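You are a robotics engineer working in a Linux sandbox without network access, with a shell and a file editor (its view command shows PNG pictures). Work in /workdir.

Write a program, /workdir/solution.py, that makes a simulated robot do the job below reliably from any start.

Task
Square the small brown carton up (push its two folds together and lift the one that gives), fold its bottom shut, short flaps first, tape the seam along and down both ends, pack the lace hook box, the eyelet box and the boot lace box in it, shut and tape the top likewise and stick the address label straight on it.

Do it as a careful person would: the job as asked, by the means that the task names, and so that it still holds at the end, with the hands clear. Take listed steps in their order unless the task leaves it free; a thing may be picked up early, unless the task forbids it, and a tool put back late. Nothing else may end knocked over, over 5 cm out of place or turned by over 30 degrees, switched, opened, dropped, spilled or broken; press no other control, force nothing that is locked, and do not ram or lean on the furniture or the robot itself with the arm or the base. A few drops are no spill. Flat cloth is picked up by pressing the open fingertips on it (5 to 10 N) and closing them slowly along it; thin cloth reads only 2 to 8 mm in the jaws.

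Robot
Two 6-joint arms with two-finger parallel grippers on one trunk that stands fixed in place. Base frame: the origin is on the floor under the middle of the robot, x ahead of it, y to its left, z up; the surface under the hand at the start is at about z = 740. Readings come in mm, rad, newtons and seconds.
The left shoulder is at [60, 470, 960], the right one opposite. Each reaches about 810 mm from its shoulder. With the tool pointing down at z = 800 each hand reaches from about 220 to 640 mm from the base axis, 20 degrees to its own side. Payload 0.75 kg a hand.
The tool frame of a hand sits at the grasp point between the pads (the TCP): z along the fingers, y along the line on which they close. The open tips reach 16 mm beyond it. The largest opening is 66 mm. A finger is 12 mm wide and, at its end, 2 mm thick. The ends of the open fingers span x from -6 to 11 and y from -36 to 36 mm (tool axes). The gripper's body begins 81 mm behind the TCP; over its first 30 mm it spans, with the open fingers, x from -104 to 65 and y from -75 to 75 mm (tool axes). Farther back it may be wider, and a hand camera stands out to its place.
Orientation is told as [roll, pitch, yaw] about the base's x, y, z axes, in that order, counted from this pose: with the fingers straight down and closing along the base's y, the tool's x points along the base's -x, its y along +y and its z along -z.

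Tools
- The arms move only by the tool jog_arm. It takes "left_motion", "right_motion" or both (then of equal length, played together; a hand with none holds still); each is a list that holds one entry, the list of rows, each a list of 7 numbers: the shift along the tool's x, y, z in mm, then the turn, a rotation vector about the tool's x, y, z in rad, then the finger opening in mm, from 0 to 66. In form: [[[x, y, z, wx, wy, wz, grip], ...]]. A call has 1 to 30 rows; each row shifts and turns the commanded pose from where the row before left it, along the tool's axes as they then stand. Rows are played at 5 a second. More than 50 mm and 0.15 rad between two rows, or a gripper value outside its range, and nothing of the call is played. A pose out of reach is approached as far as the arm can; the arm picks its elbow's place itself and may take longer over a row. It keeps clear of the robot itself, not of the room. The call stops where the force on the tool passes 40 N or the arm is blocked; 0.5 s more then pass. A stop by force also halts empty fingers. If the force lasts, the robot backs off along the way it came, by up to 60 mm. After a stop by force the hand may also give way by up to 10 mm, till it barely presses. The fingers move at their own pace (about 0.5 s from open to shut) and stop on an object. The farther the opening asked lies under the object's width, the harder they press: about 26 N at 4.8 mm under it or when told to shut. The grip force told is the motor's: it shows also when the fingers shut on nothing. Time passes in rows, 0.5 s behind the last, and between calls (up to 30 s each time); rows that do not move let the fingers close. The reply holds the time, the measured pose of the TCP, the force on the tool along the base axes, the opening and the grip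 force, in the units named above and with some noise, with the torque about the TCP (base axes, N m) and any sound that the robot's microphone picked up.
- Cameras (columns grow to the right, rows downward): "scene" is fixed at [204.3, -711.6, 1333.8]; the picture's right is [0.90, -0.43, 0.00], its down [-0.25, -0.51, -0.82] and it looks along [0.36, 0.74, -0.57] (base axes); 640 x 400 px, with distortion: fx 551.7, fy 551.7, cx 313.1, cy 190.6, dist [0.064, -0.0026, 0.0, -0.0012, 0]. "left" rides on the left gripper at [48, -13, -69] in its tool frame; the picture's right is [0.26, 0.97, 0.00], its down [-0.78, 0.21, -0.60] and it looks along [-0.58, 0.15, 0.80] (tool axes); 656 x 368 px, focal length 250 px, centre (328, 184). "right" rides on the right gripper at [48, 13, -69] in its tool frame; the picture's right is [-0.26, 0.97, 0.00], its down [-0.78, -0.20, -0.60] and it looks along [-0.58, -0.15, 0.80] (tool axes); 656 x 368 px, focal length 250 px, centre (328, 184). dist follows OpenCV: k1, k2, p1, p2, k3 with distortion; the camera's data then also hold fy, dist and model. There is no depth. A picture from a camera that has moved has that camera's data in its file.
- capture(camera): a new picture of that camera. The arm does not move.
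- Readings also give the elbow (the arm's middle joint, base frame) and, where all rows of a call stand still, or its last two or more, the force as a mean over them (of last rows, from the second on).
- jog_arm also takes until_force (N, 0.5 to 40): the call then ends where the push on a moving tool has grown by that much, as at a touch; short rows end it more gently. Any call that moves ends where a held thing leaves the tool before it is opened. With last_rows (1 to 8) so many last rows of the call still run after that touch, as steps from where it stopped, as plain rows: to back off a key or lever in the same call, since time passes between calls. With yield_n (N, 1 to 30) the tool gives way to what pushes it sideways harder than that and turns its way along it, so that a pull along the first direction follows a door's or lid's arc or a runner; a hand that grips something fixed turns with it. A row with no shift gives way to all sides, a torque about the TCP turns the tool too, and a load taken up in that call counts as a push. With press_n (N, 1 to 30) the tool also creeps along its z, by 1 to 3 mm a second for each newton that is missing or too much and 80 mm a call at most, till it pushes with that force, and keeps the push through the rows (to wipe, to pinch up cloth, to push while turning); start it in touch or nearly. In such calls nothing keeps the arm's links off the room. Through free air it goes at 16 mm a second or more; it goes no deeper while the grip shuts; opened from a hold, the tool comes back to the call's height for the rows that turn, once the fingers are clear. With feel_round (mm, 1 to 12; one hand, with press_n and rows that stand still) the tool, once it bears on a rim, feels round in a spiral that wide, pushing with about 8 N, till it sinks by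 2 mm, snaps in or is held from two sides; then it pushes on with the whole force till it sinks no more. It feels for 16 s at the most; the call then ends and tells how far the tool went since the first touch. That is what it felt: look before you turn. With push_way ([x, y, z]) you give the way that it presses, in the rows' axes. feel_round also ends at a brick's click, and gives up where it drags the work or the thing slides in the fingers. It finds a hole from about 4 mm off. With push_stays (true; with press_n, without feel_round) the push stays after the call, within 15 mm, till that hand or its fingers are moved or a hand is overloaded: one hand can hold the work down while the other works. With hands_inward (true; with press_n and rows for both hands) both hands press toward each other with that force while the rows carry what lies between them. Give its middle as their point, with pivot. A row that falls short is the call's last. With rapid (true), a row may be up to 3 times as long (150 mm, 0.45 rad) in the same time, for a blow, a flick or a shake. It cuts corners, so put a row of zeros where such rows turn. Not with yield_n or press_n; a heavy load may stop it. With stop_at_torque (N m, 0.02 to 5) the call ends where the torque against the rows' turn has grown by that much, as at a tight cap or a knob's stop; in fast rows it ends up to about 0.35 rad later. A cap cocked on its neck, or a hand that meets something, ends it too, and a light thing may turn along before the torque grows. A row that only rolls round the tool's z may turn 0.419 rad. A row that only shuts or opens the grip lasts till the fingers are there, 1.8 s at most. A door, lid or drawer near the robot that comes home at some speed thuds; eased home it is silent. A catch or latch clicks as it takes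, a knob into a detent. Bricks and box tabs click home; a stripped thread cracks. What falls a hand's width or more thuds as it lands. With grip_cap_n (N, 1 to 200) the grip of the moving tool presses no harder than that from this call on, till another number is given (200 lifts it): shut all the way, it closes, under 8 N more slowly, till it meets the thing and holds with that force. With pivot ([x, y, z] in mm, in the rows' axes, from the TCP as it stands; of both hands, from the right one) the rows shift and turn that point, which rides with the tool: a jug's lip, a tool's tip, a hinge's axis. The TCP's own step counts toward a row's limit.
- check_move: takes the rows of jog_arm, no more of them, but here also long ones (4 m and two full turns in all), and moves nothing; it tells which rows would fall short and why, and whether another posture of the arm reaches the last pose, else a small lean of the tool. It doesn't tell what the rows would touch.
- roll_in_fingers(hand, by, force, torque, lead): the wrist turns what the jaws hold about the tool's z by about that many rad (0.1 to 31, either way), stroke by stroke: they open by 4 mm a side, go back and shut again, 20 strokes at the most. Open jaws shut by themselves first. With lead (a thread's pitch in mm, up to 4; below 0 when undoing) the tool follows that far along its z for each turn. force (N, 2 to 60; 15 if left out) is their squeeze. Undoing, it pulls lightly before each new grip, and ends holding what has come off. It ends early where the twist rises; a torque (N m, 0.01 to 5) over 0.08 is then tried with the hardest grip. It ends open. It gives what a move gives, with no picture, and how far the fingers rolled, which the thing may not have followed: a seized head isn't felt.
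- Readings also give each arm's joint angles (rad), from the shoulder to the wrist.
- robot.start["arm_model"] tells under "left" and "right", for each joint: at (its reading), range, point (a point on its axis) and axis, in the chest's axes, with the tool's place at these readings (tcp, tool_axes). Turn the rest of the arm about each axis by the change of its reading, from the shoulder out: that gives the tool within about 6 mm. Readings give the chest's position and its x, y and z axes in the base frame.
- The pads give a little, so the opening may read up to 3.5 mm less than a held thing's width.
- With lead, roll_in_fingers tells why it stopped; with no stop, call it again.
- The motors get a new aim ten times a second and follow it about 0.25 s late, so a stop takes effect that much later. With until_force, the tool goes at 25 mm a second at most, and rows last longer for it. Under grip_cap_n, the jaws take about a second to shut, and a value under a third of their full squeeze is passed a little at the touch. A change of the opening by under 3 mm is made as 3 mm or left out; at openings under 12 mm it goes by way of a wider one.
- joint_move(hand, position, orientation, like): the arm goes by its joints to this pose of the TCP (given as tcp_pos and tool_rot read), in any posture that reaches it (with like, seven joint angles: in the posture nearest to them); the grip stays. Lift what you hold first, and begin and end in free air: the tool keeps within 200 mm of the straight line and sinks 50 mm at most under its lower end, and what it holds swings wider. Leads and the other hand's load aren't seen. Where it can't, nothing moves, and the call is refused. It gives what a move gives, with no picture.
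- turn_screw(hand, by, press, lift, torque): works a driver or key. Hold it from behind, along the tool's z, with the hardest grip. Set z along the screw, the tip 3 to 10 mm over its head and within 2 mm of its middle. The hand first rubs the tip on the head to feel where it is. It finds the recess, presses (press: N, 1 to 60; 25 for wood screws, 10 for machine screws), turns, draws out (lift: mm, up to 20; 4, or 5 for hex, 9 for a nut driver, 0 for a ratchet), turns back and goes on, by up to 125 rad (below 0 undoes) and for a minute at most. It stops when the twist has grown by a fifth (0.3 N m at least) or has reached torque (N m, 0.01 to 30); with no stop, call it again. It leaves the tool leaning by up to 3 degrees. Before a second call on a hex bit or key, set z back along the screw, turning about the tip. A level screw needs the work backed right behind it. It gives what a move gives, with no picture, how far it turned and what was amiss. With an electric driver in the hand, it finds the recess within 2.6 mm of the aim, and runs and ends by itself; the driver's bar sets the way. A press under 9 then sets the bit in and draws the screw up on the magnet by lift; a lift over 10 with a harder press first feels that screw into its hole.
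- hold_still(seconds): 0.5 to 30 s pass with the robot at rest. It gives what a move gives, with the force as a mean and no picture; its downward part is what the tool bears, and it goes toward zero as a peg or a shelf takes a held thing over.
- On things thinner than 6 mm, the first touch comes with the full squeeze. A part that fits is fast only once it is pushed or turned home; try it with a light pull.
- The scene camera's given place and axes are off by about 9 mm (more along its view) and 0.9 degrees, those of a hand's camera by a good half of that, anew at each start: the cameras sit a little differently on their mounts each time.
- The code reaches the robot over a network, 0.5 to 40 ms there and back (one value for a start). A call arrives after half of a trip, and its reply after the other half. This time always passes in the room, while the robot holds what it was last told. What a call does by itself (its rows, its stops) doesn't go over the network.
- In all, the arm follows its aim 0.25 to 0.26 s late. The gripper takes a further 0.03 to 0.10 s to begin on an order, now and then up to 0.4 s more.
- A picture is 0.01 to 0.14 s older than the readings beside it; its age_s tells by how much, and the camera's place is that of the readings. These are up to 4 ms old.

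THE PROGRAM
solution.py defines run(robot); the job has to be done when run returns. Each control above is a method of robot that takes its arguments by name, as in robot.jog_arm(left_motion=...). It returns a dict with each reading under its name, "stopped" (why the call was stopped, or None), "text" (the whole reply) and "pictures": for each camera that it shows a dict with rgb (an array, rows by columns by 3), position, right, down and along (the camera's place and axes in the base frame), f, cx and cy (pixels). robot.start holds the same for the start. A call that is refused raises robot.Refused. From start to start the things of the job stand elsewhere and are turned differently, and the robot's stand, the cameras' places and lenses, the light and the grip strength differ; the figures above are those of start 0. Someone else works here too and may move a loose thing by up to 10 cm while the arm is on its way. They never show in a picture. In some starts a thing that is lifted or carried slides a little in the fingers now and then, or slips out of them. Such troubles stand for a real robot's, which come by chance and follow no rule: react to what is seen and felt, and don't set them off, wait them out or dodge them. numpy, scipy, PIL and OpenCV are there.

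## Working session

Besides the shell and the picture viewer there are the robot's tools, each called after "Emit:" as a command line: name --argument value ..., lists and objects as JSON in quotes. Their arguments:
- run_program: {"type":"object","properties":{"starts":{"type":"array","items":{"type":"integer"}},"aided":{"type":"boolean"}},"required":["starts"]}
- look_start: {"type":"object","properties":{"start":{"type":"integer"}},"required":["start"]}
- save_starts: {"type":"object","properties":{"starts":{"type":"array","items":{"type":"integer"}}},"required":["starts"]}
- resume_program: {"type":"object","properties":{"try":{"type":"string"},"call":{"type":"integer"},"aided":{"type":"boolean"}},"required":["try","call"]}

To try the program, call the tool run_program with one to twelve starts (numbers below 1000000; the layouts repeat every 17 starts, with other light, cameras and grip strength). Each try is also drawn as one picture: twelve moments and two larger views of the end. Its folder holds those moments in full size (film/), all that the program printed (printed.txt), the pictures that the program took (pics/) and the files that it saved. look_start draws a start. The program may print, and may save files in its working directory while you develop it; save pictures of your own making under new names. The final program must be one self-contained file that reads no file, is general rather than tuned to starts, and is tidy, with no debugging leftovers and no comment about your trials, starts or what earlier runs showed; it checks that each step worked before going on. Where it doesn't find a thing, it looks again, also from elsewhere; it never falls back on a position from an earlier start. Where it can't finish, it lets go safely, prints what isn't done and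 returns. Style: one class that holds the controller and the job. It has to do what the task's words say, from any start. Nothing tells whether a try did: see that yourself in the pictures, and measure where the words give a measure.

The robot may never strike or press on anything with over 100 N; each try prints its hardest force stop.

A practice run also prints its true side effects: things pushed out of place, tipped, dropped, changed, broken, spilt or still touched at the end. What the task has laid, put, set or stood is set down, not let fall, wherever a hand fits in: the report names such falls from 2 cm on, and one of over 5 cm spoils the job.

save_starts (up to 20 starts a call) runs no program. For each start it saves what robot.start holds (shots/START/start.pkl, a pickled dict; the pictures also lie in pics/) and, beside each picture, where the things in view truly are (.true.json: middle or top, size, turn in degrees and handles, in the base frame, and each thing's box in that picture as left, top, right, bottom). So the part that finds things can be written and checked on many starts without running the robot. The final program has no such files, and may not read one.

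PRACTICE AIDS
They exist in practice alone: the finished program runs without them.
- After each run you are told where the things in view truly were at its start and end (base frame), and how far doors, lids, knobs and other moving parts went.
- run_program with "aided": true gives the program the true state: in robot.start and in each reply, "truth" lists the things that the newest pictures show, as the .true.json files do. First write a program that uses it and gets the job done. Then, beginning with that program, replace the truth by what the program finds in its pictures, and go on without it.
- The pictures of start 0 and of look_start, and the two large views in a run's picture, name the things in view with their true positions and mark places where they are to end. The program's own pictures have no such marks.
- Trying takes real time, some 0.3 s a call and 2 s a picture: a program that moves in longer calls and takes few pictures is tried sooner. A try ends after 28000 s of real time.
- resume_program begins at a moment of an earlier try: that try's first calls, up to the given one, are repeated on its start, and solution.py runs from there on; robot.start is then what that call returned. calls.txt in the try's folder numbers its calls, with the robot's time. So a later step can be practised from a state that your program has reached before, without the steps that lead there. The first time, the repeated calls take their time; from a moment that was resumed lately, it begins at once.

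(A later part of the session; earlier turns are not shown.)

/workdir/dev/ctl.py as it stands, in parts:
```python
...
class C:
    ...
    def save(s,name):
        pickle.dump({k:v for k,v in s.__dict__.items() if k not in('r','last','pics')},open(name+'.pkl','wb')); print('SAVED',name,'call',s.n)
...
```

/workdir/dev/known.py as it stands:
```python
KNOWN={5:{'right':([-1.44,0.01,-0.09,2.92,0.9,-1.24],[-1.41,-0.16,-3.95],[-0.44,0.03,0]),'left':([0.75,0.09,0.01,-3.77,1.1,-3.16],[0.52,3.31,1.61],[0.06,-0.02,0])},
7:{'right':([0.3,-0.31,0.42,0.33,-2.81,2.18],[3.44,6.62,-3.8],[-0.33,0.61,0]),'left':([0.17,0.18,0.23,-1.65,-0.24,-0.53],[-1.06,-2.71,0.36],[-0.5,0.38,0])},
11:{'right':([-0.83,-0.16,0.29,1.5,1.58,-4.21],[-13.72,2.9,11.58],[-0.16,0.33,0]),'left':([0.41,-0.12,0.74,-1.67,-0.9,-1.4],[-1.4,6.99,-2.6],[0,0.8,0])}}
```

```bash
cd /workdir; cat dev/st.py dev/e17.py dev/e15.py dev/e11.py dev/sq.py dev/bx.py dev/ls.sh dev/end.sh; ls runs/038_start5 runs/038_start5/pics runs/038_start5/film; cat runs/038_start5/printed.txt | tail -50
```

```text
def standpath(f,c,az):
    u0,v0=f.u,f.v; u1=-np.array([np.cos(az),np.sin(az),0]); v1=np.cross(Z,u1); dy=np.arctan2(np.cross(u0,u1)[2],u0@u1)
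    def hold(H,yaw,el,back=38):
        u=rz(yaw)@u0; v=rz(yaw)@v0; z=v*np.cos(el)-Z*np.sin(el); R=tool(z,x=u); return H-z*back-R[:,0]*2.5,R
    H0=f.P(0,145,-50); e0=np.radians(12); e1=np.radians(90); H1=f.P(0,235,-10); H2=np.array([*c,740.])+v1*72+Z*171
    A=[hold(H0+(H1-H0)*np.array([t,t,np.sin(min(1,t*1.6)*np.pi/2)]),0,e0+(e1-e0)*t) for t in np.linspace(0,1,20)[1:]]
    return hold(H0,0,e0,100),hold(H0,0,e0),A,hold(H2+Z*30,dy,e1),hold(H2,dy,e1)
def standup(s,c,az):
    f=Flat(s); pre,at,A,B,E=standpath(f,c,np.radians(az))
    s.swing(right=(pre[0]+Z*110,tool(f.v-Z,x=f.u)),grip=dict(right=40)); s.move(right=pre); s.move(right=at); s.settle('right'); s.fingers(right=0)
    s.play({'right':A}); s.cap('scene'); s.angles(); s.move(right=B,step=15,turn=.08); s.settle('right'); s.move(right=E,step=8); s.err('right')
    s.fingers(right=40); s.move(right=(E[0]+Z*90,E[1])); s.cap('scene'); s.angles()
class Up:
    # upright box from the truth; u left->right wall, v front->back wall
    def __init__(b,s,flip=False):
        t=s.T['small brown carton']; a=np.radians(t['yaw']); b.u=np.array([np.cos(a),np.sin(a),0]); b.v=np.cross(Z,b.u)*(-1 if flip else 1)
        W=np.radians(s.T['left wall']['now']); b.w=b.u*np.cos(W)+b.v*np.sin(W)
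        b.c=np.array(t['centre'])+b.v*1.75+b.w*70+Z*50
    def P(b,uu,vv,z=0): return b.c+b.u*uu+b.w*vv+Z*z
def foldpath(H,n,xside,a0,a1,r=56):
    # H hinge point, n inward; the outer fingertip's pad corner rides on the flap's outer face
    P=[];G=[]
    for a in np.radians(np.linspace(a0,a1,int(abs(a1-a0)/6)+2)):
        R=tool(-Z,x=xside); W=np.interp(np.degrees(a),[0,25,45,70],[3,5,10,26])
        d=n*np.sin(a)+Z*np.cos(a); o=-n*np.cos(a)+Z*np.sin(a)
        P.append((H+d*r+o*3.5+n*W/2-R@[2.5,0,16],R)); G.append(W)
    return P,G
def pusher(H,n,a,r,el,gap=0,up=1):
    # open fingertips (line along the hinge) on the outer face of a flap turned by a; n inward; el tool's angle below level
    a=np.radians(a); el=np.radians(el); d=n*np.sin(a)+Z*np.cos(a); o=-n*np.cos(a)+Z*np.sin(a)
    R=tool(n*np.cos(el)-Z*np.sin(el),x=up*(n*np.sin(el)+Z*np.cos(el))); k=R[:,0]@o
    return H+d*r+o*(3.5+gap)-R@[-2 if k>0 else 8,0,17],R
def reyaw(s,c,az,flip=False):
    b=Up(s,flip); u1=-np.array([np.cos(np.radians(az)),np.sin(np.radians(az)),0]); v1=np.cross(Z,u1)*(-1 if flip else 1)
    R=tool(-Z,x=b.u); p=b.P(0,72,40)-R[:,0]*2.5; R1=tool(-Z,x=u1); p1=np.array([*c,b.c[2]+40])+v1*72-R1[:,0]*2.5
    s.swing(right=(p+Z*80,R),grip=dict(right=30)); s.move(right=(p,R)); s.settle('right'); s.fingers(right=0)
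    s.move(right=(p+Z*25,R),step=10); s.move(right=(p1+Z*25,R1),step=15,turn=.08); s.settle('right'); s.move(right=(p1,R1),step=8)
    s.fingers(right=30); s.move(right=(p1+Z*80,R1)); s.cap('scene'); s.angles()
def twotips(b,uu,vv,z,el,yaw):
    d=rz(np.radians(yaw))@b.v; el=np.radians(el); R=tool(d*np.cos(el)-Z*np.sin(el),x=-d*np.sin(el)-Z*np.cos(el))
    return b.P(uu,vv,z)-R@[8,0,17],R
def job(robot,box):
    s=C(robot,state='/workdir/runs/033_start5/a.pkl'); box.append(s)
    b=Up(s); print(b.c)
    def look(t):
        s.cap('scene'); print(t,s.last['time'],np.array(s.last['left_force']),np.array(s.last['right_force']),*(s.pose(h)[0]-s.aim(h)[0] for h in ('left','right'))); s.angles()
    def both(a,c,r=50,gap=0): return dict(left=pusher(b.P(35,-70),b.v,a,r,np.interp(a,[0,90],[38,40]),gap,-1),right=pusher(b.P(-10,70),-b.v,c,r-5*c/90,np.interp(c,[0,90],[45,55]),gap))
    def arc(a0,a1,c0,c1):
        n=int(max(abs(a1-a0),abs(c1-c0))/5)+2; T=[both(a,c) for a,c in zip(np.linspace(a0,a1,n),np.linspace(c0,c1,n))]
        s.play({h:[t[h] for t in T] for h in SG}); look((a1,c1))
    s.swing(**both(0,0,110,50),grip=dict(left=50,right=50)); s.move(**both(0,0,50,15)); s.settle('left','right')
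    arc(0,35,0,35); arc(35,20,35,70); arc(20,15,70,100); arc(15,60,100,100); arc(60,98,100,100)
    b=Up(s); s.save('a')
    s.move(left=twotips(b,55,-14,-3,40,-30),step=8,turn=.06); look('yaw'); s.move(left=twotips(b,58,2,-3,40,-35),step=5); look('cross')
    p,R=s.aim('right'); s.move(right=(p+Z*90+b.v*40,R)); look('rel'); s.cap('right','left'); s.save('b')
def job(robot,box):
    s=C(robot,state='/workdir/runs/031_start5/a.pkl'); box.append(s)
    b=Up(s); print(b.c)
    def look(t):
        s.cap('scene'); print(t,s.last['time'],np.array(s.last['right_force']),s.pose('right')[0]-s.aim('right')[0]); s.angles()
    R=tool(-Z,x=b.v)
    if ik('right',b.P(0,0),R) is None or abs(ik('right',b.P(0,0),R)[5])>1.6: R=tool(-Z,x=-b.v)
    R=R@ry(-0.12); print(R[:,0],R[:,2]); side=-unit(R[:,0]*[1,1,0])*20
    for sg in (1,-1):
        def at(a,r=45):
            a=np.radians(a); n=-sg*b.u; return b.P(100*sg,0,-3.5)+side+(n*np.sin(a)+Z*np.cos(a))*r+(-n*np.cos(a)+Z*np.sin(a))*3.5-R@[3,0,17],R
        def arc(a0,a1): s.play({'right':[at(a) for a in np.linspace(a0,a1,int(abs(a1-a0)/4)+2)]})
        s.swing(right=(at(50)[0]+Z*70,R),grip=dict(right=0)); s.move(right=at(50)); s.settle('right')
        for a0,a1 in ((50,100),(100,120),(120,135),(135,150)): arc(a0,a1); look(a1)
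        s.call('hold_still',seconds=30); arc(150,70); s.move(right=(at(70)[0]+Z*90,R)); look('rel')
    s.save('a')
def job(robot,box):
    s=C(robot,state='/workdir/runs/023_start5/a.pkl'); box.append(s)
    standup(s,(345,-190),92); s.save('a'); b=Up(s); print(b.c)
    def look(t): s.cap('scene'); print(t,s.last['time'],np.array(s.last['left_force']),np.array(s.last['right_force'])); s.angles()
    def both(a,r,el,gap=0): return dict(left=pusher(b.P(-100,0),b.u,a,r,el,gap),right=pusher(b.P(100,0),-b.u,a,r,el,gap))
    def arc(a0,a1):
        T=[both(a,np.interp(a,[0,60,135],[50,50,36]),np.interp(a,[0,60,135],[35,45,65])) for a in np.linspace(a0,a1,int(abs(a1-a0)/5)+2)]
        s.play({h:[t[h] for t in T] for h in SG})
    s.swing(**both(0,110,35,50),grip=dict(left=40,right=40)); s.move(**both(0,50,35,15)); s.settle('left','right')
    for a0,a1 in ((0,45),(45,90),(90,115),(115,135)): arc(a0,a1); look(a1)
    s.call('hold_still',seconds=30); arc(135,60); s.move(**both(30,130,45,30)); look('rel'); s.save('b')
class Flat:
    def __init__(f,s):
        c=s.T['small brown carton']; a=np.radians(c['yaw']); f.u=np.array([np.cos(a),np.sin(a),0]); f.v=np.cross(Z,f.u); f.o=np.array([*c['centre'][:2],740.])
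    def P(f,uu,z,vv=0): return f.o+f.u*uu+f.v*vv+Z*z
    def L(f,uu,z,t=np.radians(44)): R=tool(f.u*np.sin(t)-Z*np.cos(t),x=-f.v); return f.P(uu,z)-R@[0,2.5,16],R
    def R(f,uu,z,t=np.radians(25),W=40): R=tool(-f.u*np.sin(t)-Z*np.cos(t),x=-f.v); return f.P(uu,z)-R@[0,-W/2,16],R
def squeeze(h,S,n,l,tau,depth,W=50):
    # S: point on the squeeze axis in the middle; n outward normal; l fingertip line (= tool y); tau lean about l
    z=-n*np.cos(tau)+np.cross(l,n)*np.sin(tau); R=tool(z,y=l)
    tip=np.array([2.5,0,16]); reach=8.5*abs(R[:,0]@n)
    return S+n*(depth+reach)-R@tip,R
def show(s,*names):
    for k in names or s.T:
        t=s.T[k]; print('   ',k,{a:b for a,b in t.items() if a in('centre','yaw','tilt','now','pivot','axis','top','size')})
#!/bin/bash
# last N pictures matching PATTERN of the newest run
cd /workdir; rm -f tmp/v.png; d=$(ls -dt runs/*|head -1); p=$1; n=$2; shift; shift; python3 dev/sheet.py $(ls $d/pics/*.png | grep -E "$p" | tail -$n) "$@"
#!/bin/bash
cd /workdir; d=$(ls -dt runs/*|head -1); python3 - <<X
from PIL import Image
import glob
f=sorted(glob.glob('$d/film/*.png'))[-1]; a=Image.open(f).convert('RGB'); im=Image.open('$d/film.png').convert('RGB'); b=im.crop((640,620,1280,980))
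o=Image.new('RGB',(1280,400)); o.paste(a,(0,0)); o.paste(b,(640,20)); o.save('tmp/v.png')
X
runs/038_start5:
a.pkl
b.pkl
calls.txt
film
film.png
pics
pics.pkl
printed.txt
solution.py

runs/038_start5/film:
00_310s.png
01_326s.png
02_343s.png
03_343s.png
04_345s.png
05_346s.png
06_348s.png
07_350s.png
08_352s.png
09_352s.png
10_355s.png
11_355s.png

runs/038_start5/pics:
205_left.json
205_left.png
208_right.json
208_right.png
215_right.json
215_right.png
218_right.json
218_right.png
219_scene.json
219_scene.png
229_scene.json
229_scene.png
231_scene.json
231_scene.png
233_scene.json
233_scene.png
235_scene.json
235_scene.png
237_scene.json
237_scene.png
239_scene.json
239_scene.png
 n172 t322.6 r at [ 399.5 -552.8  766.5] e [0.4 0.1 0.5] [-0.  -0.3  0. ] dq [ 0  1  0 -1 -6  1] F [ 3.4 -2.5  3.2] w 54.1
    gun [472.0, -548.0, 769.0] -10.0 0 [307.0, 125.0, 58.0] [[377.0, -549.0, 769.0]]
 n174 t324.1 r at [ 398.5 -552.5  765.2] e [-0.5  0.4 -0.8] [ 0.1  0.1 -0.1] dq [2 2 1 3 0 1] F [ 5.5 -2.8  2. ] w 21.7
32.9
 n175 t326.1 r at [ 391.9 -550.4  857.4] e [-7.1  2.5 -8.6] [0.3 1.4 0.4] dq [ -3  14  17 -12  -5   2] F [  3.   -1.5 -15.8] w 21.7
    gun [466.0, -544.0, 856.0] -9.0 5 [307.0, 125.0, 58.0] [[372.0, -546.0, 864.0]]
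SAVED a call 185
off n186 t344.8 r at [ 457.9 -114.7 1082.9] e [ 0.5 -0.9  0.4] [ 0.  -0.  -0.1] dq [-2 -1  1  0  0 -1] F [  0.4  -0.1 -10.9] w 21.7
    W 88.6 {'leftB': 90, 'frontB': 89, 'backB': 89, 'rightB': 90, 'frontT': 5, 'backT': 2} [315.0, -127.0, 861.0] -146.0 90
    gun [482.0, -94.0, 1018.0] 58.0 95 [307.0, 125.0, 58.0] [[457.0, -122.0, 1106.0]]
expect [ 485.4  -98.6 1016.7]
press n188 t346.3 r at [ 435.9 -127.5 1084. ] e [1.  1.5 1.5] [ 0.4 -1.   1.1] dq [  2   4 -12   0   1 -20] F [20.3 12.6  2.5] w 21.7
    W 88.6 {'leftB': 90, 'frontB': 89, 'backB': 89, 'rightB': 90, 'frontT': 5, 'backT': 2} [315.0, -127.0, 861.0] -146.0 90
up n190 t348.4 r at [ 427.4 -133.3 1128.4] e [-1.4 -0.1  1.3] [-0.2 -0.3  0.4] dq [ 3 -2 -3 -5  4 -3] F [  1.1   0.9 -10.7] w 21.7
    W 88.6 {'leftB': 90, 'frontB': 89, 'backB': 89, 'rightB': 90, 'frontT': 5, 'backT': 2} [311.0, -127.0, 861.0] -145.0 90
corner n192 t349.8 r at [ 409.3 -145.5 1133.6] e [-1.3 -0.1  2.4] [ 0.3 -0.4  0.7] dq [  0  -2  -3   4   6 -11] F [15.3  9.6  3.3] w 21.7
    W 88.6 {'leftB': 90, 'frontB': 89, 'backB': 89, 'rightB': 90, 'frontT': 5, 'backT': 2} [311.0, -127.0, 861.0] -145.0 90
top n194 t352.5 r at [ 355.5 -180.5 1132.7] e [-3.  -0.   5.5] [ 0.7 -1.   0.4] dq [  1 -16   5   6  -5 -11] F [13.   7.2  3.3] w 21.7
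    W 88.6 {'leftB': 90, 'frontB': 89, 'backB': 89, 'rightB': 90, 'frontT': 5, 'backT': 2} [311.0, -127.0, 861.0] -145.0 90
top n196 t355.0 r at [ 311.1 -207.4 1136.2] e [-2.5  3.4 13.2] [ 2.3 -3.2  1.1] dq [  4 -25  -1  25 -21 -40] F [17.2 12.8  3.2] w 21.8
    W 87.7 {'leftB': 90, 'frontB': 84, 'backB': 89, 'rightB': 90, 'frontT': 5, 'backT': 2} [312.0, -126.0, 862.0] -145.0 90
SAVED b call 196
```

View /workdir/start0/pics/000_scene.png

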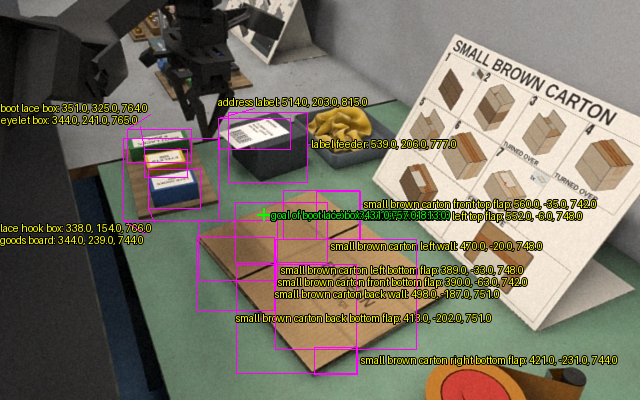

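```bash
cd /workdir; ls runs; ls tmp; cat dev/sheet.py dev/og.py; python3 dev/sheet.py runs/038_start5/pics/208_right.png runs/038_start5/pics/218_right.png runs/038_start5/pics/231_scene.png runs/038_start5/pics/237_scene.png -c 2 -s 1
```

```text
002_start15
003_start15
004_start15
005_start11
005_start5
005_start7
006_start5
007_start5
008_start5
009_start5
010_start5
011_start5
012_start5
013_start5
014_start5
015_start5
016_start5
017_start5
018_start5
019_start5
020_start5
021_start5
022_start5
023_start5
024_start5
025_start5
026_start5
027_start5
028_start5
029_start5
030_start5
031_start5
032_start5
033_start5
034_start5
035_start5
036_start5
037_start5
038_start5
cal.pkl
s0big.png
sheet0.png
sheet1.png
sheet_left.png
sheet_right.png
v.png
import sys,glob
from PIL import Image, ImageDraw
def sheet(files,out,cols=3,scale=1.0,crop=None):
    ims=[Image.open(f).convert('RGB') for f in files]
    if crop: ims=[im.crop(crop) for im in ims]
    ims=[im.resize((int(im.width*scale),int(im.height*scale)),Image.LANCZOS) for im in ims]
    w=max(i.width for i in ims);h=max(i.height for i in ims)
    rows=(len(ims)+cols-1)//cols
    W=Image.new('RGB',(w*min(cols,len(ims)),h*rows))
    for j,(im,f) in enumerate(zip(ims,files)):
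        d=ImageDraw.Draw(im); t=f.split('/')[-1]; d.rectangle([0,0,7*len(t),12],fill=(0,0,0)); d.text((2,0),t,fill=(255,255,0))
        W.paste(im,((j%cols)*w,(j//cols)*h))
    W.save(out)
if __name__=='__main__':
    import argparse
    a=argparse.ArgumentParser(); a.add_argument('files',nargs='+'); a.add_argument('-c',type=int,default=3); a.add_argument('-s',type=float,default=1.0); a.add_argument('-o',default='/workdir/tmp/v.png'); a.add_argument('--crop',type=int,nargs=4)
    a=a.parse_args(); sheet(a.files,a.o,a.c,a.s,a.crop)
import pickle,sys,numpy as np,cv2
def ortho(rgb,cam,o,ex,ey,xr,yr,s,grid=20):
    c,R,f=cam; X,Y=np.meshgrid(np.arange(xr[0],xr[1],1/s),np.arange(yr[1],yr[0],-1/s)); d=(np.asarray(o)+X[...,None]*ex+Y[...,None]*ey-c)@R
    cx,cy=(328,184) if rgb.shape[1]==656 else (313,190)
    u=(d[...,0]/d[...,2]*f+cx-.5).astype('f'); v=(d[...,1]/d[...,2]*f+cy-.5).astype('f'); u[d[...,2]<1]=-9
    im=cv2.remap(rgb,u,v,cv2.INTER_CUBIC); ov=im.copy()
    for x in range(int(np.ceil(xr[0]/grid))*grid,xr[1],grid): X=int((x-xr[0])*s); cv2.line(ov,(X,0),(X,im.shape[0]),(255,255,255),1); cv2.putText(im,str(x),(X+1,10),0,0.33,(255,255,0))
    for y in range(int(np.ceil(yr[0]/grid))*grid,yr[1],grid): Y=int((yr[1]-y)*s); cv2.line(ov,(0,Y),(im.shape[1],Y),(255,255,255),1); cv2.putText(im,str(y),(0,Y-1),0,0.33,(255,255,0))
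    return cv2.addWeighted(im,0.75,ov,0.25,0)
```

View /workdir/tmp/v.png

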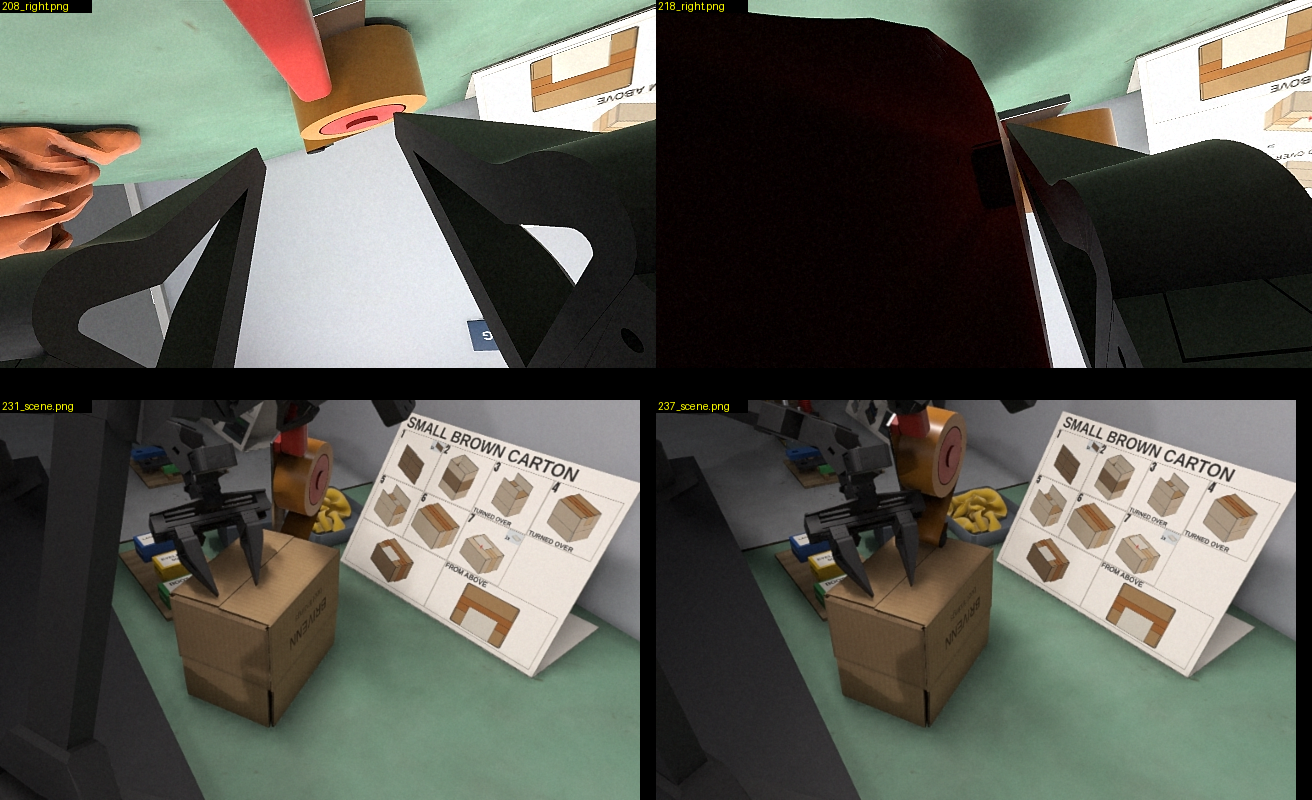

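```bash
cd /workdir; ls runs/00[2-9]*/pics runs/01[0-6]*/pics | grep -v json | tr '\n' ' ' | cut -c1-3500; python3 dev/sheet.py runs/038_start5/pics/23[3579]_scene.png -c 2 -s 3 --crop 170 0 380 190
```

```text
runs/002_start15/pics: 000_left.png 000_right.png 000_scene.png  runs/003_start15/pics: 000_left.png 000_right.png 000_scene.png 002_right.png 004_right.png 006_right.png 009_right.png 011_right.png 013_right.png 016_right.png 018_right.png 019_scene.png 021_left.png 023_left.png  runs/004_start15/pics: 000_left.png 000_right.png 000_scene.png 002_right.png 004_right.png 007_right.png 010_right.png 012_right.png 014_right.png 018_right.png 020_right.png 026_right.png 029_right.png 031_right.png 032_scene.png  runs/005_start11/pics: 000_left.png 000_right.png 000_scene.png 001_scene.png 004_right.png 007_right.png 009_right.png 013_right.png 016_right.png 018_right.png 021_right.png 025_right.png 028_right.png 031_right.png 033_right.png 036_right.png 038_right.png 040_right.png 043_right.png 046_right.png 048_right.png 051_right.png 053_right.png 055_right.png 058_right.png 060_right.png 064_left.png 067_left.png 071_left.png 074_left.png 076_left.png 079_left.png 081_left.png 084_left.png 086_left.png 089_left.png 091_left.png 093_left.png 096_left.png 098_left.png 100_left.png 103_left.png 105_left.png 107_left.png 111_left.png 113_left.png 116_left.png 118_left.png 122_left.png 123_scene.png 125_left.png 126_scene.png 128_left.png 129_scene.png  runs/005_start5/pics: 000_left.png 000_right.png 000_scene.png 001_scene.png 004_right.png 007_right.png 011_right.png 013_right.png 016_right.png 018_right.png 021_right.png 024_right.png 028_right.png 031_right.png 033_right.png 036_right.png 038_right.png 041_right.png 043_right.png 046_right.png 048_right.png 050_right.png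 053_right.png 055_right.png 058_right.png 060_right.png 064_left.png 067_left.png 071_left.png 074_left.png 076_left.png 078_left.png 081_left.png 083_left.png 086_left.png 088_left.png 090_left.png 092_left.png 095_left.png 097_left.png 100_left.png 102_left.png 104_left.png 107_left.png 111_left.png 113_left.png 115_left.png 118_left.png 121_left.png 122_scene.png 124_left.png 125_scene.png 127_left.png 128_scene.png  runs/005_start7/pics: 000_left.png 000_right.png 000_scene.png 001_scene.png 004_right.png 007_right.png 009_right.png 012_right.png 015_right.png 018_right.png 021_right.png 024_right.png 026_right.png 029_right.png 031_right.png 034_right.png 036_right.png 038_right.png 041_right.png 043_right.png 046_right.png 048_right.png 051_right.png 053_right.png 056_right.png 058_right.png 062_left.png 066_left.png 069_left.png 071_left.png 074_left.png 076_left.png 079_left.png 081_left.png 083_left.png 086_left.png 088_left.png 091_left.png 093_left.png 096_left.png 098_left.png 100_left.png 103_left.png 105_left.png 107_left.png 110_left.png 112_left.png 116_left.png 120_left.png 121_scene.png 123_left.png 124_scene.png 126_left.png 127_scene.png  runs/006_start5/pics: 000_left.png 000_right.png 000_scene.png 006_scene.png 007_left.png 008_right.png 013_scene.png 014_left.png 015_right.png 017_scene.png 019_scene.png 021_scene.png 023_scene.png 025_scene.png 027_scene.png 029_scene.png 031_scene.png 033_scene.png 035_scene.png 037_scene.png 039_scene.png  runs/007_start5/pics: 000_left.png 000_right.png 000_scene.png 007_scene.png 015_scene.png 017_scene.png 019_scene.png 022_scene.png 024_scene.png 026_scene.png 028_scene.png 030_scene.png 032_scene.png 034_scene.png 038_scene.png 040_scene.png  runs/008_start5/pics: 000_left.png 000_right.png 000_scene.png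 002_right.png 003_scene.png 005_right.png 007_right.png 010_right.png 012_right.png 015_right.png 017_
```

View /workdir/tmp/v.png

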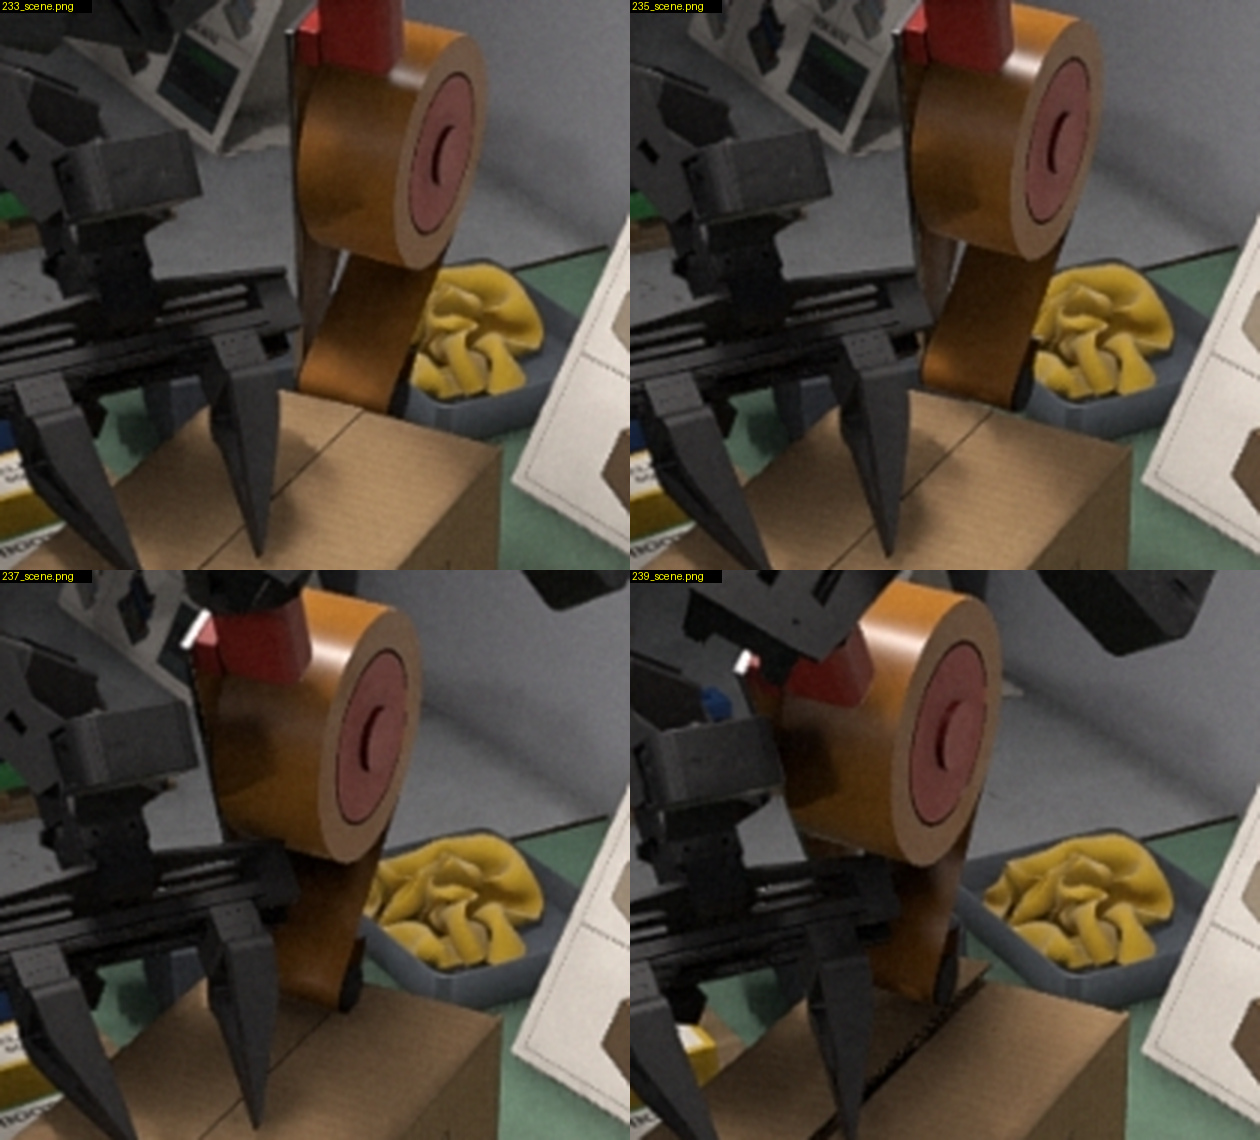

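```bash
cd /workdir; python3 -c "
from PIL import Image
im=Image.open('runs/038_start5/film.png'); print(im.size); im.crop((0,600,1280,im.size[1])).save('tmp/v.png')"; ls runs/01[1-6]*/pics | grep -v json | tr '\n' ' ' | cut -c1-2500
```

```text
(1280, 1000)
runs/011_start5/pics: 000_left.png 000_right.png 000_scene.png 002_right.png 004_right.png 012_right.png 016_right.png 017_scene.png 023_scene.png 024_right.png  runs/012_start5/pics: 000_left.png 000_right.png 000_scene.png 002_right.png 005_right.png 013_right.png 016_right.png 017_scene.png  runs/013_start5/pics: 018_scene.png 025_scene.png 026_right.png  runs/014_start5/pics: 019_scene.png 026_scene.png 027_right.png 029_left.png 035_left.png 036_scene.png 038_left.png 039_scene.png 041_left.png 042_scene.png 044_left.png 045_scene.png 047_left.png 048_scene.png  runs/015_start5/pics: 031_left.png 038_left.png 039_scene.png 041_left.png 042_scene.png 044_left.png 045_scene.png 047_left.png 048_scene.png 050_left.png 051_scene.png  runs/016_start5/pics: 051_scene.png 058_left.png 059_scene.png 066_left.png 067_scene.png 074_left.png 075_scene.png 084_left.png 085_scene.png 
```

View /workdir/tmp/v.png

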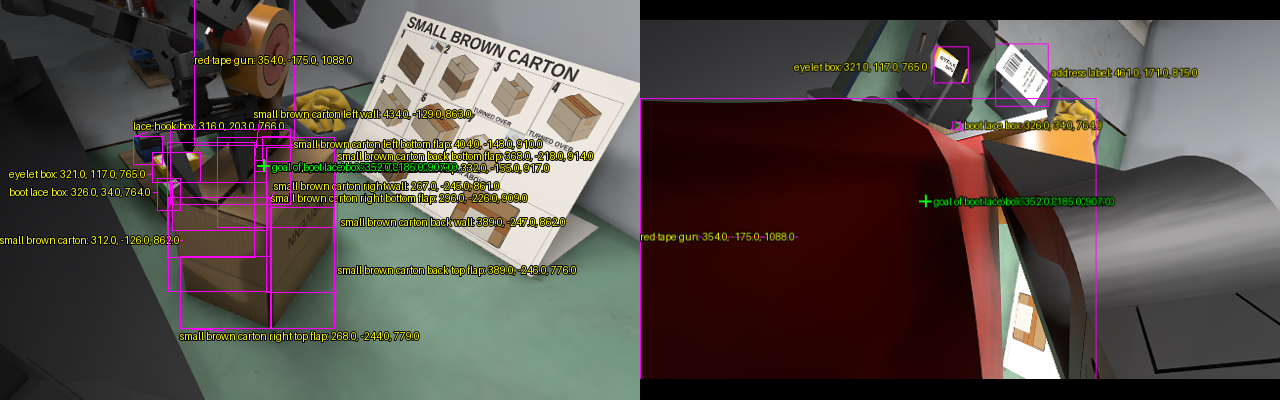

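```bash
cd /workdir; cat dev/e4.py dev/e3.py | head -40; tail -25 runs/016_start5/solution.py; cat runs/016_start5/printed.txt | tail -30; python3 dev/sheet.py runs/015_start5/pics/04[14]_left.png runs/016_start5/pics/0{58,84}_left.png -c 2 -s 1
```

```text
def job(robot,box):
    s=C(robot,state='/workdir/runs/015_start5/c.pkl'); box.append(s)
    for phi,z,y in ((70,730,-290),(95,740,-290),(112,740,-290),(125,740,-290),(40,740,-290)):
      try:
        m=unit([-1,0.0,0]) if phi>80 else unit([-1,-.3,0]); G=att(m,phi); x=440 if phi>80 else 490; p=np.array([x,y,0.])
        s.move(right=(s.aim('right')[0]+Z*45,s.aim('right')[1])); s.swing(right=atroller(p+Z*795,G)); s.move(right=atroller(p+Z*z,G),step=8); s.call('hold_still',seconds=1.5); s.err('right',phi)
        s.move(right=atroller(p+m*60+Z*z,G),step=6); s.cap('left','scene'); s.err('right')
      except RuntimeError as e: print(phi,e)
def job(robot,box):
    s=C(robot,5); box.append(s)
    def look(at,frm,x):
        z=unit(np.subtract(at,frm)); R=tool(z,x=x)@ry(0.63); 
        s.swing(right=(np.array(frm)-R@[48,13,-69],R)); s.cap('right')
    s.swing(right=([430,-520,900],deg(0,0,0))); s.cap('right','scene'); print(s.T.get('red tape gun'))
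    for p,r in (([520,-530,860],(0,10,0)),([420,-530,850],(0,20,0)),([330,-530,850],(0,20,0)),([540,-620,830],(35,10,0)),([540,-460,840],(-30,10,0)),([560,-530,840],(0,0,90)),([540,-560,830],(0,25,-90)),([430,-560,830],(0,0,-90)),([430,-500,840],(0,0,90))):
        try: s.swing(right=(p,deg(*r))); s.cap('right')
        except RuntimeError as e: print(e)
def att(m,phi):
    # m: horizontal travel direction; phi: nose-down angle (deg)
    m=unit(m); f=np.radians(phi); gx=-m*np.cos(f)-Z*np.sin(f); gy=-m*np.sin(f)+Z*np.cos(f); return np.c_[gx,gy,np.cross(gx,gy)]
def gt(s): g=s.T['red tape gun']; print('    gun',g['centre'],g['yaw'],g['tilt'],g['size'],g.get('handles'))
def lookat(s,h,at,frm,x=(0,0,-1),up=0.25):
    z=unit(np.subtract(at,frm)); R=tool(z,x=x)@ry(0.63-up)
    for back in range(0,400,10):
        p=np.array(frm)-back*z-R@[48,13*SG[h],-69]; q=ik(h,p,R,s.goal[h])
        if q is not None and q[2]>0.6: break
    s.swing(**{h:(p,R)})
def pickgun(s):
    for i in range(3):
        c,G=gunframe(s); p,R=gunpose(c,G); s.swing(right=(p+[-30,0,70],R),grip=dict(right=54),near=np.array([0,0,0,0,-1,0])); s.cap('right')
        if np.linalg.norm(gunframe(s)[0]-c)<3: break
    s.move(right=(p-G[:,0]*18+Z*10,R)); s.settle('right'); s.move(right=(p,R),step=10); s.settle('right'); s.err('right'); s.cap('right'); gt(s)
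    s.fingers(right=0); s.err('right'); print(s.last['right_grasp_force'])
    s.move(right=(p+Z*100,R),step=15); s.err('right'); s.cap('right','scene'); gt(s)
def job(robot,box):
    s=C(robot,state='/workdir/runs/015_start5/c.pkl'); box.append(s)
    for phi,z,y in ((70,730,-290),(95,740,-290),(112,740,-290),(125,740,-290),(40,740,-290)):
      try:
        m=unit([-1,0.0,0]) if phi>80 else unit([-1,-.3,0]); G=att(m,phi); x=440 if phi>80 else 490; p=np.array([x,y,0.])
        s.move(right=(s.aim('right')[0]+Z*45,s.aim('right')[1])); s.swing(right=atroller(p+Z*795,G)); s.move(right=atroller(p+Z*z,G),step=8); s.call('hold_still',seconds=1.5); s.err('right',phi)
        s.move(right=atroller(p+m*60+Z*z,G),step=6); s.cap('left','scene'); s.err('right')
      except RuntimeError as e: print(phi,e)
70 n44 t49.4 r at [ 461.7 -293.7  968. ] e [ 8.5  4.2 28.2] [ 1.8 -4.   0.4] dq [ -2 -38 -31  26  11 -18] F [-0.1 -2.  22.9] w 21.7
 n47 t52.1 r at [ 405.5 -311.7  964.9] e [ 9.8  3.4 25.1] [ 1.5 -4.5  0.8] dq [ -2 -37 -32  23   9 -29] F [10.2  1.7 14.5] w 22.1
95 n51 t59.6 r at [ 498.4 -282.3  963. ] e [ 3.7  4.7 17. ] [ 1.7  0.  -1.9] dq [ -1 -15 -23  27  15  38] F [ 3.9  0.8 16.7] w 22.7
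 n54 t62.3 r at [ 440.3 -284.4  962. ] e [ 5.6  2.6 16. ] [ 1.7 -0.1 -2.1] dq [ -7 -15 -24  25  16  36] F [12.   1.9  8.9] w 22.9
112 n58 t70.6 r at [ 553.9 -286.4  925. ] e [1.4 0.6 4. ] [ 0.2  2.5 -2.2] dq [ -5  15 -32  21  27  62] F [15.4  1.2 13.6] w 23.3
 n61 t73.3 r at [ 495.4 -286.2  927.4] e [2.9 0.8 6.4] [ 0.2  1.3 -2. ] dq [ -4   1 -19  15  15  46] F [16.7  1.4  5.9] w 23.3
125 unreachable right (array([ 590.4, -287. ,  946.1]), array([[ 0.3,  0.8, -0.5],
       [ 0.8,  0. ,  0.6],
       [ 0.5, -0.6, -0.7]]))
40 n66 t83.7 r at [ 363.  -328.   914.7] e [ 5.5 -1.4 11.7] [-0.1 -2.2  0.2] dq [ -7 -29 -15 -16   5   9] F [ 1.  -1.5  9.1] w 21.8
 n69 t86.2 r at [ 303.6 -343.1  913.8] e [ 3.6  0.8 10.9] [-0.2 -2.4  0.9] dq [  0 -36 -13 -19  10  11] F [ 9.3  2.3 -0.8] w 21.9
```

View /workdir/tmp/v.png

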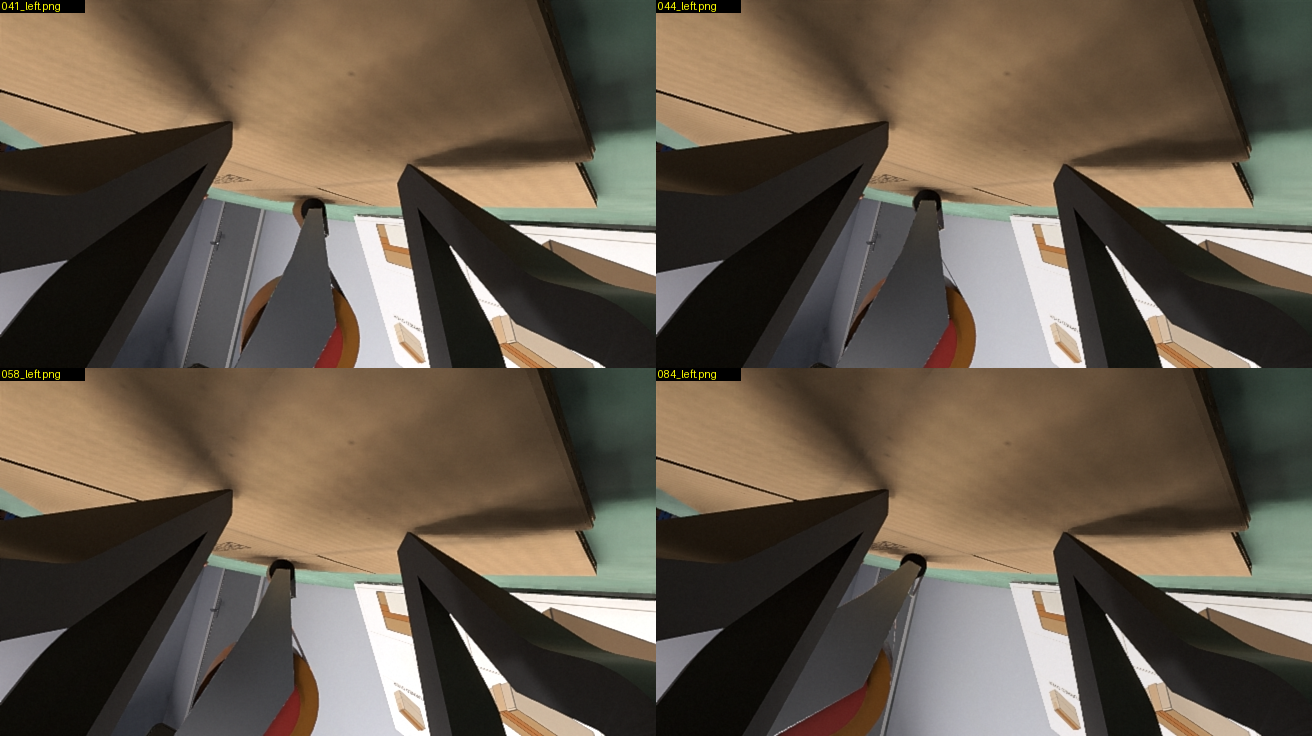

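```bash
cd /workdir; ls runs/008_start5/pics | grep png | tr '\n' ' '; python3 dev/sheet.py $(ls runs/008_start5/pics/*right.png | tail -9 | sed -n '1p;4p;5p;6p;7p;8p') -c 2 -s 1
```

```text
000_left.png 000_right.png 000_scene.png 002_right.png 003_scene.png 005_right.png 007_right.png 010_right.png 012_right.png 015_right.png 017_right.png 021_right.png 024_right.png 027_right.png 
```

View /workdir/tmp/v.png

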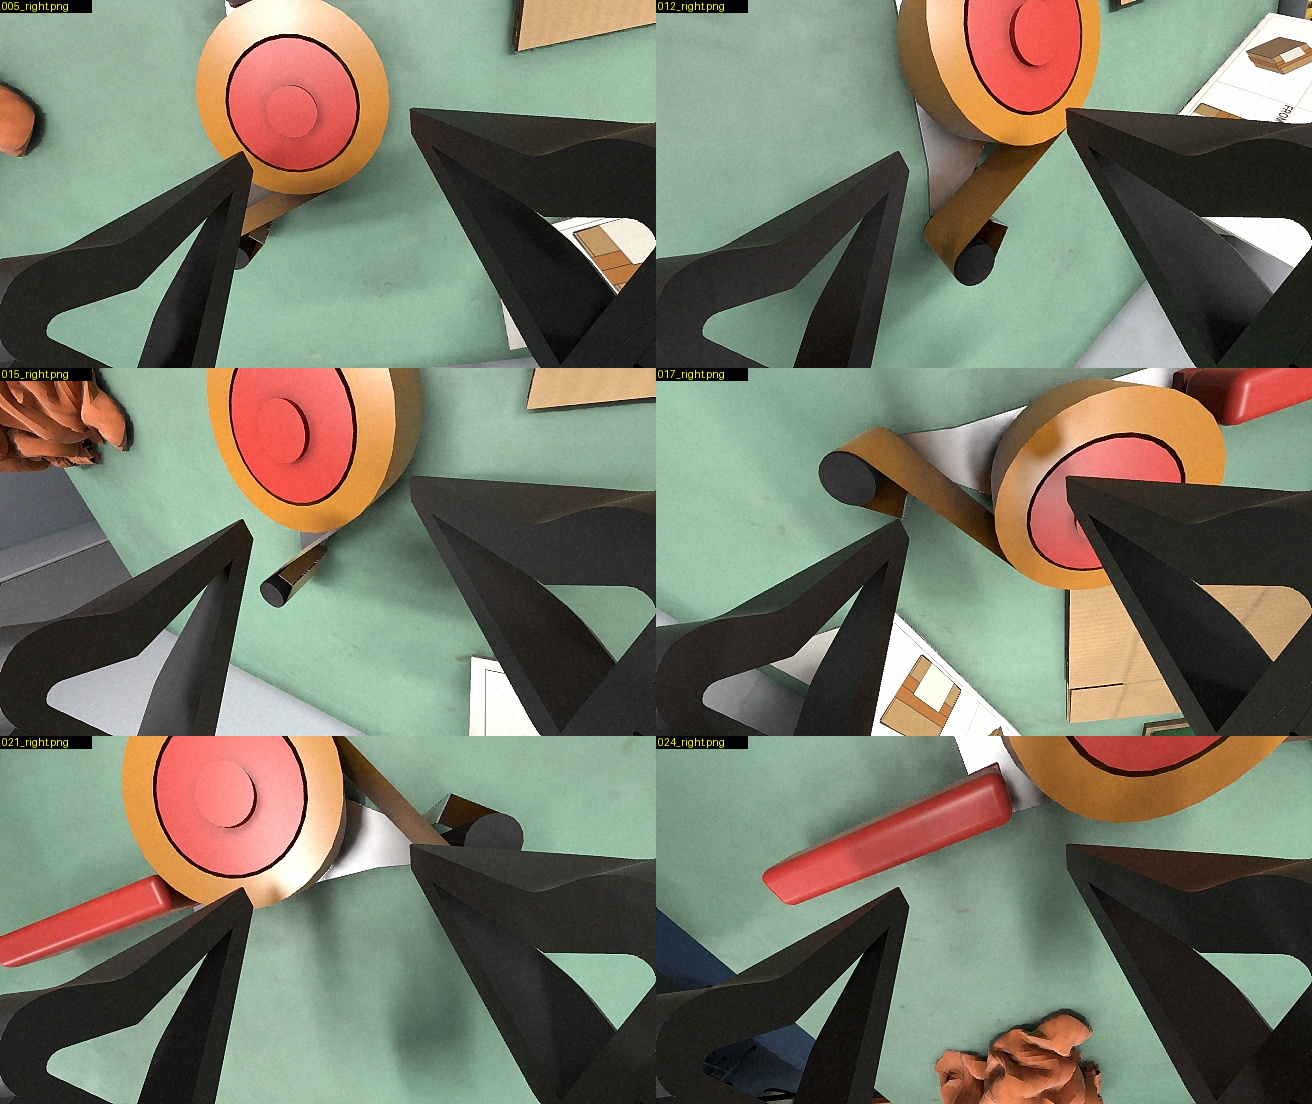

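```bash
cd /workdir; cat dev/reach1.py; python3 - <<'X'
import pickle,numpy as np
d=pickle.load(open('runs/038_start5/a.pkl','rb'))
for k in ('red tape gun','small brown carton','front bottom flap'): print(d['T'][k])
P=pickle.load(open('runs/038_start5/pics.pkl','rb'))
for p in P: g=p['T']['red tape gun']; print(p['n'],p['name'],g['centre'],g['yaw'],g['tilt'],g['handles'],np.round(p['pose']['right'][0]))
X
cat runs/038_start5/calls.txt | tail -12 | cut -c1-200
```

```text
exec(open('dev/kin_inc.py').read()); exec(open('dev/known.py').read()); exec(open('dev/ctl.py').read()); exec(open('dev/gun.py').read())
def path(c,az,zt,p0=88,p1=36):
    m=-np.array([np.cos(np.radians(az)),np.sin(np.radians(az)),0]); c=np.array([*c,zt])
    W=[(-116,-55,p0),(-116,0,p0),(-100,14,p0-5),(-50,14,p0-20),(0,14,(p0+p1)/2),(50,14,p1+10),(100,14,p1),(116,0,p1),(116,-55,p1),(125,-60,p1+25)]
    return [atroller(c+m*a+Z*b,att(m,f)) for a,b,f in W]
for zt in (912,848):
  print('zt',zt)
  for az in (0,20,35,50,60,70,80,90):
    row=[]
    for x in (340,400,460):
      for y in (-150,-210,-270):
        best=None
        for near in ([0,0,0,0,1,0],[0,0,0,0,-1,0]):
          q=np.array(near,float); Q=[]
          for p,R in path((x,y),az,zt):
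            q=ik('right',p,R,q)
            if q is None: break
            Q.append(q)
          if q is None: continue
          Q=np.array(Q); mg=min((Q-LO).min(),(HI-Q).min(),(Q[:,2].min()-0.45)); j=np.abs(np.diff(Q,axis=0)).max()
          if j<1.2 and (best is None or mg>best[0]): best=(mg,np.abs(Q[:,4]).min())
        row.append('   --    ' if best is None else '%4.0f/%-4.0f'%tuple(np.degrees(best)))
      row.append('|')
    print('%3d'%az,' '.join(row))
print()
for c,az,zt in (((340,-270),35,912),((340,-270),0,912),((340,-330),50,912),((400,-330),20,848)):
    print(c,az,zt); q=np.array([0,0,0,0,1,0.])
    for p,R in path(c,az,zt):
        w=p-200*R[:,2]; n=ik('right',p,R,q); print('   wrist',w,round(np.linalg.norm(w-shoulder('right'))),None if n is None else np.degrees(n))
{'name': 'red tape gun', 'centre': [482.0, -94.0, 1018.0], 'size': [307.0, 125.0, 58.0], 'yaw': 58.0, 'tilt': 95, 'foot_top_z': [853.0, 1183.0], 'handles': [[457.0, -122.0, 1106.0]]}
{'name': 'small brown carton', 'centre': [315.0, -127.0, 861.0], 'size': [200.0, 101.0, 4.0], 'yaw': -146.0, 'tilt': 90, 'foot_top_z': [811.0, 912.0]}
{'name': 'small brown carton front bottom flap', 'centre': [335.0, -157.0, 913.0], 'handles': [[377.0, -162.0, 913.0]], 'moves': 'turns', 'axis': [0.83, 0.55, 0.0], 'pivot': [315.0, -127.0, 912.0], 'now': 89.0, 'shut_open': [90.0, 0.0]}
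166 right [472.0, -548.0, 769.0] -10.0 0 [[377.0, -549.0, 769.0]] [ 372. -546.  834.]
173 right [472.0, -548.0, 769.0] -10.0 0 [[377.0, -549.0, 769.0]] [ 399. -553.  767.]
176 right [466.0, -544.0, 856.0] -9.0 5 [[372.0, -546.0, 864.0]] [ 392. -550.  857.]
177 scene [466.0, -544.0, 856.0] -9.0 5 [[372.0, -546.0, 864.0]] [ 392. -550.  857.]
186 scene [482.0, -94.0, 1018.0] 58.0 95 [[457.0, -122.0, 1106.0]] [ 458. -115. 1083.]
188 scene [461.0, -106.0, 1020.0] 57.0 95 [[435.0, -135.0, 1107.0]] [ 436. -127. 1084.]
190 scene [454.0, -112.0, 1065.0] 54.0 95 [[426.0, -141.0, 1151.0]] [ 427. -133. 1128.]
192 scene [440.0, -120.0, 1073.0] 51.0 95 [[407.0, -154.0, 1156.0]] [ 409. -145. 1134.]
194 scene [392.0, -152.0, 1077.0] 47.0 95 [[351.0, -191.0, 1154.0]] [ 356. -181. 1133.]
196 scene [354.0, -174.0, 1088.0] 46.0 95 [[305.0, -220.0, 1156.0]] [ 311. -207. 1136.]
185 344.8 s jog_arm
186 344.8 s capture
187 346.3 s jog_arm
188 346.3 s capture
189 348.4 s jog_arm
190 348.4 s capture
191 349.8 s jog_arm
192 349.8 s capture
193 352.5 s jog_arm
194 352.5 s capture
195 355.0 s jog_arm
196 355.0 s capture
```

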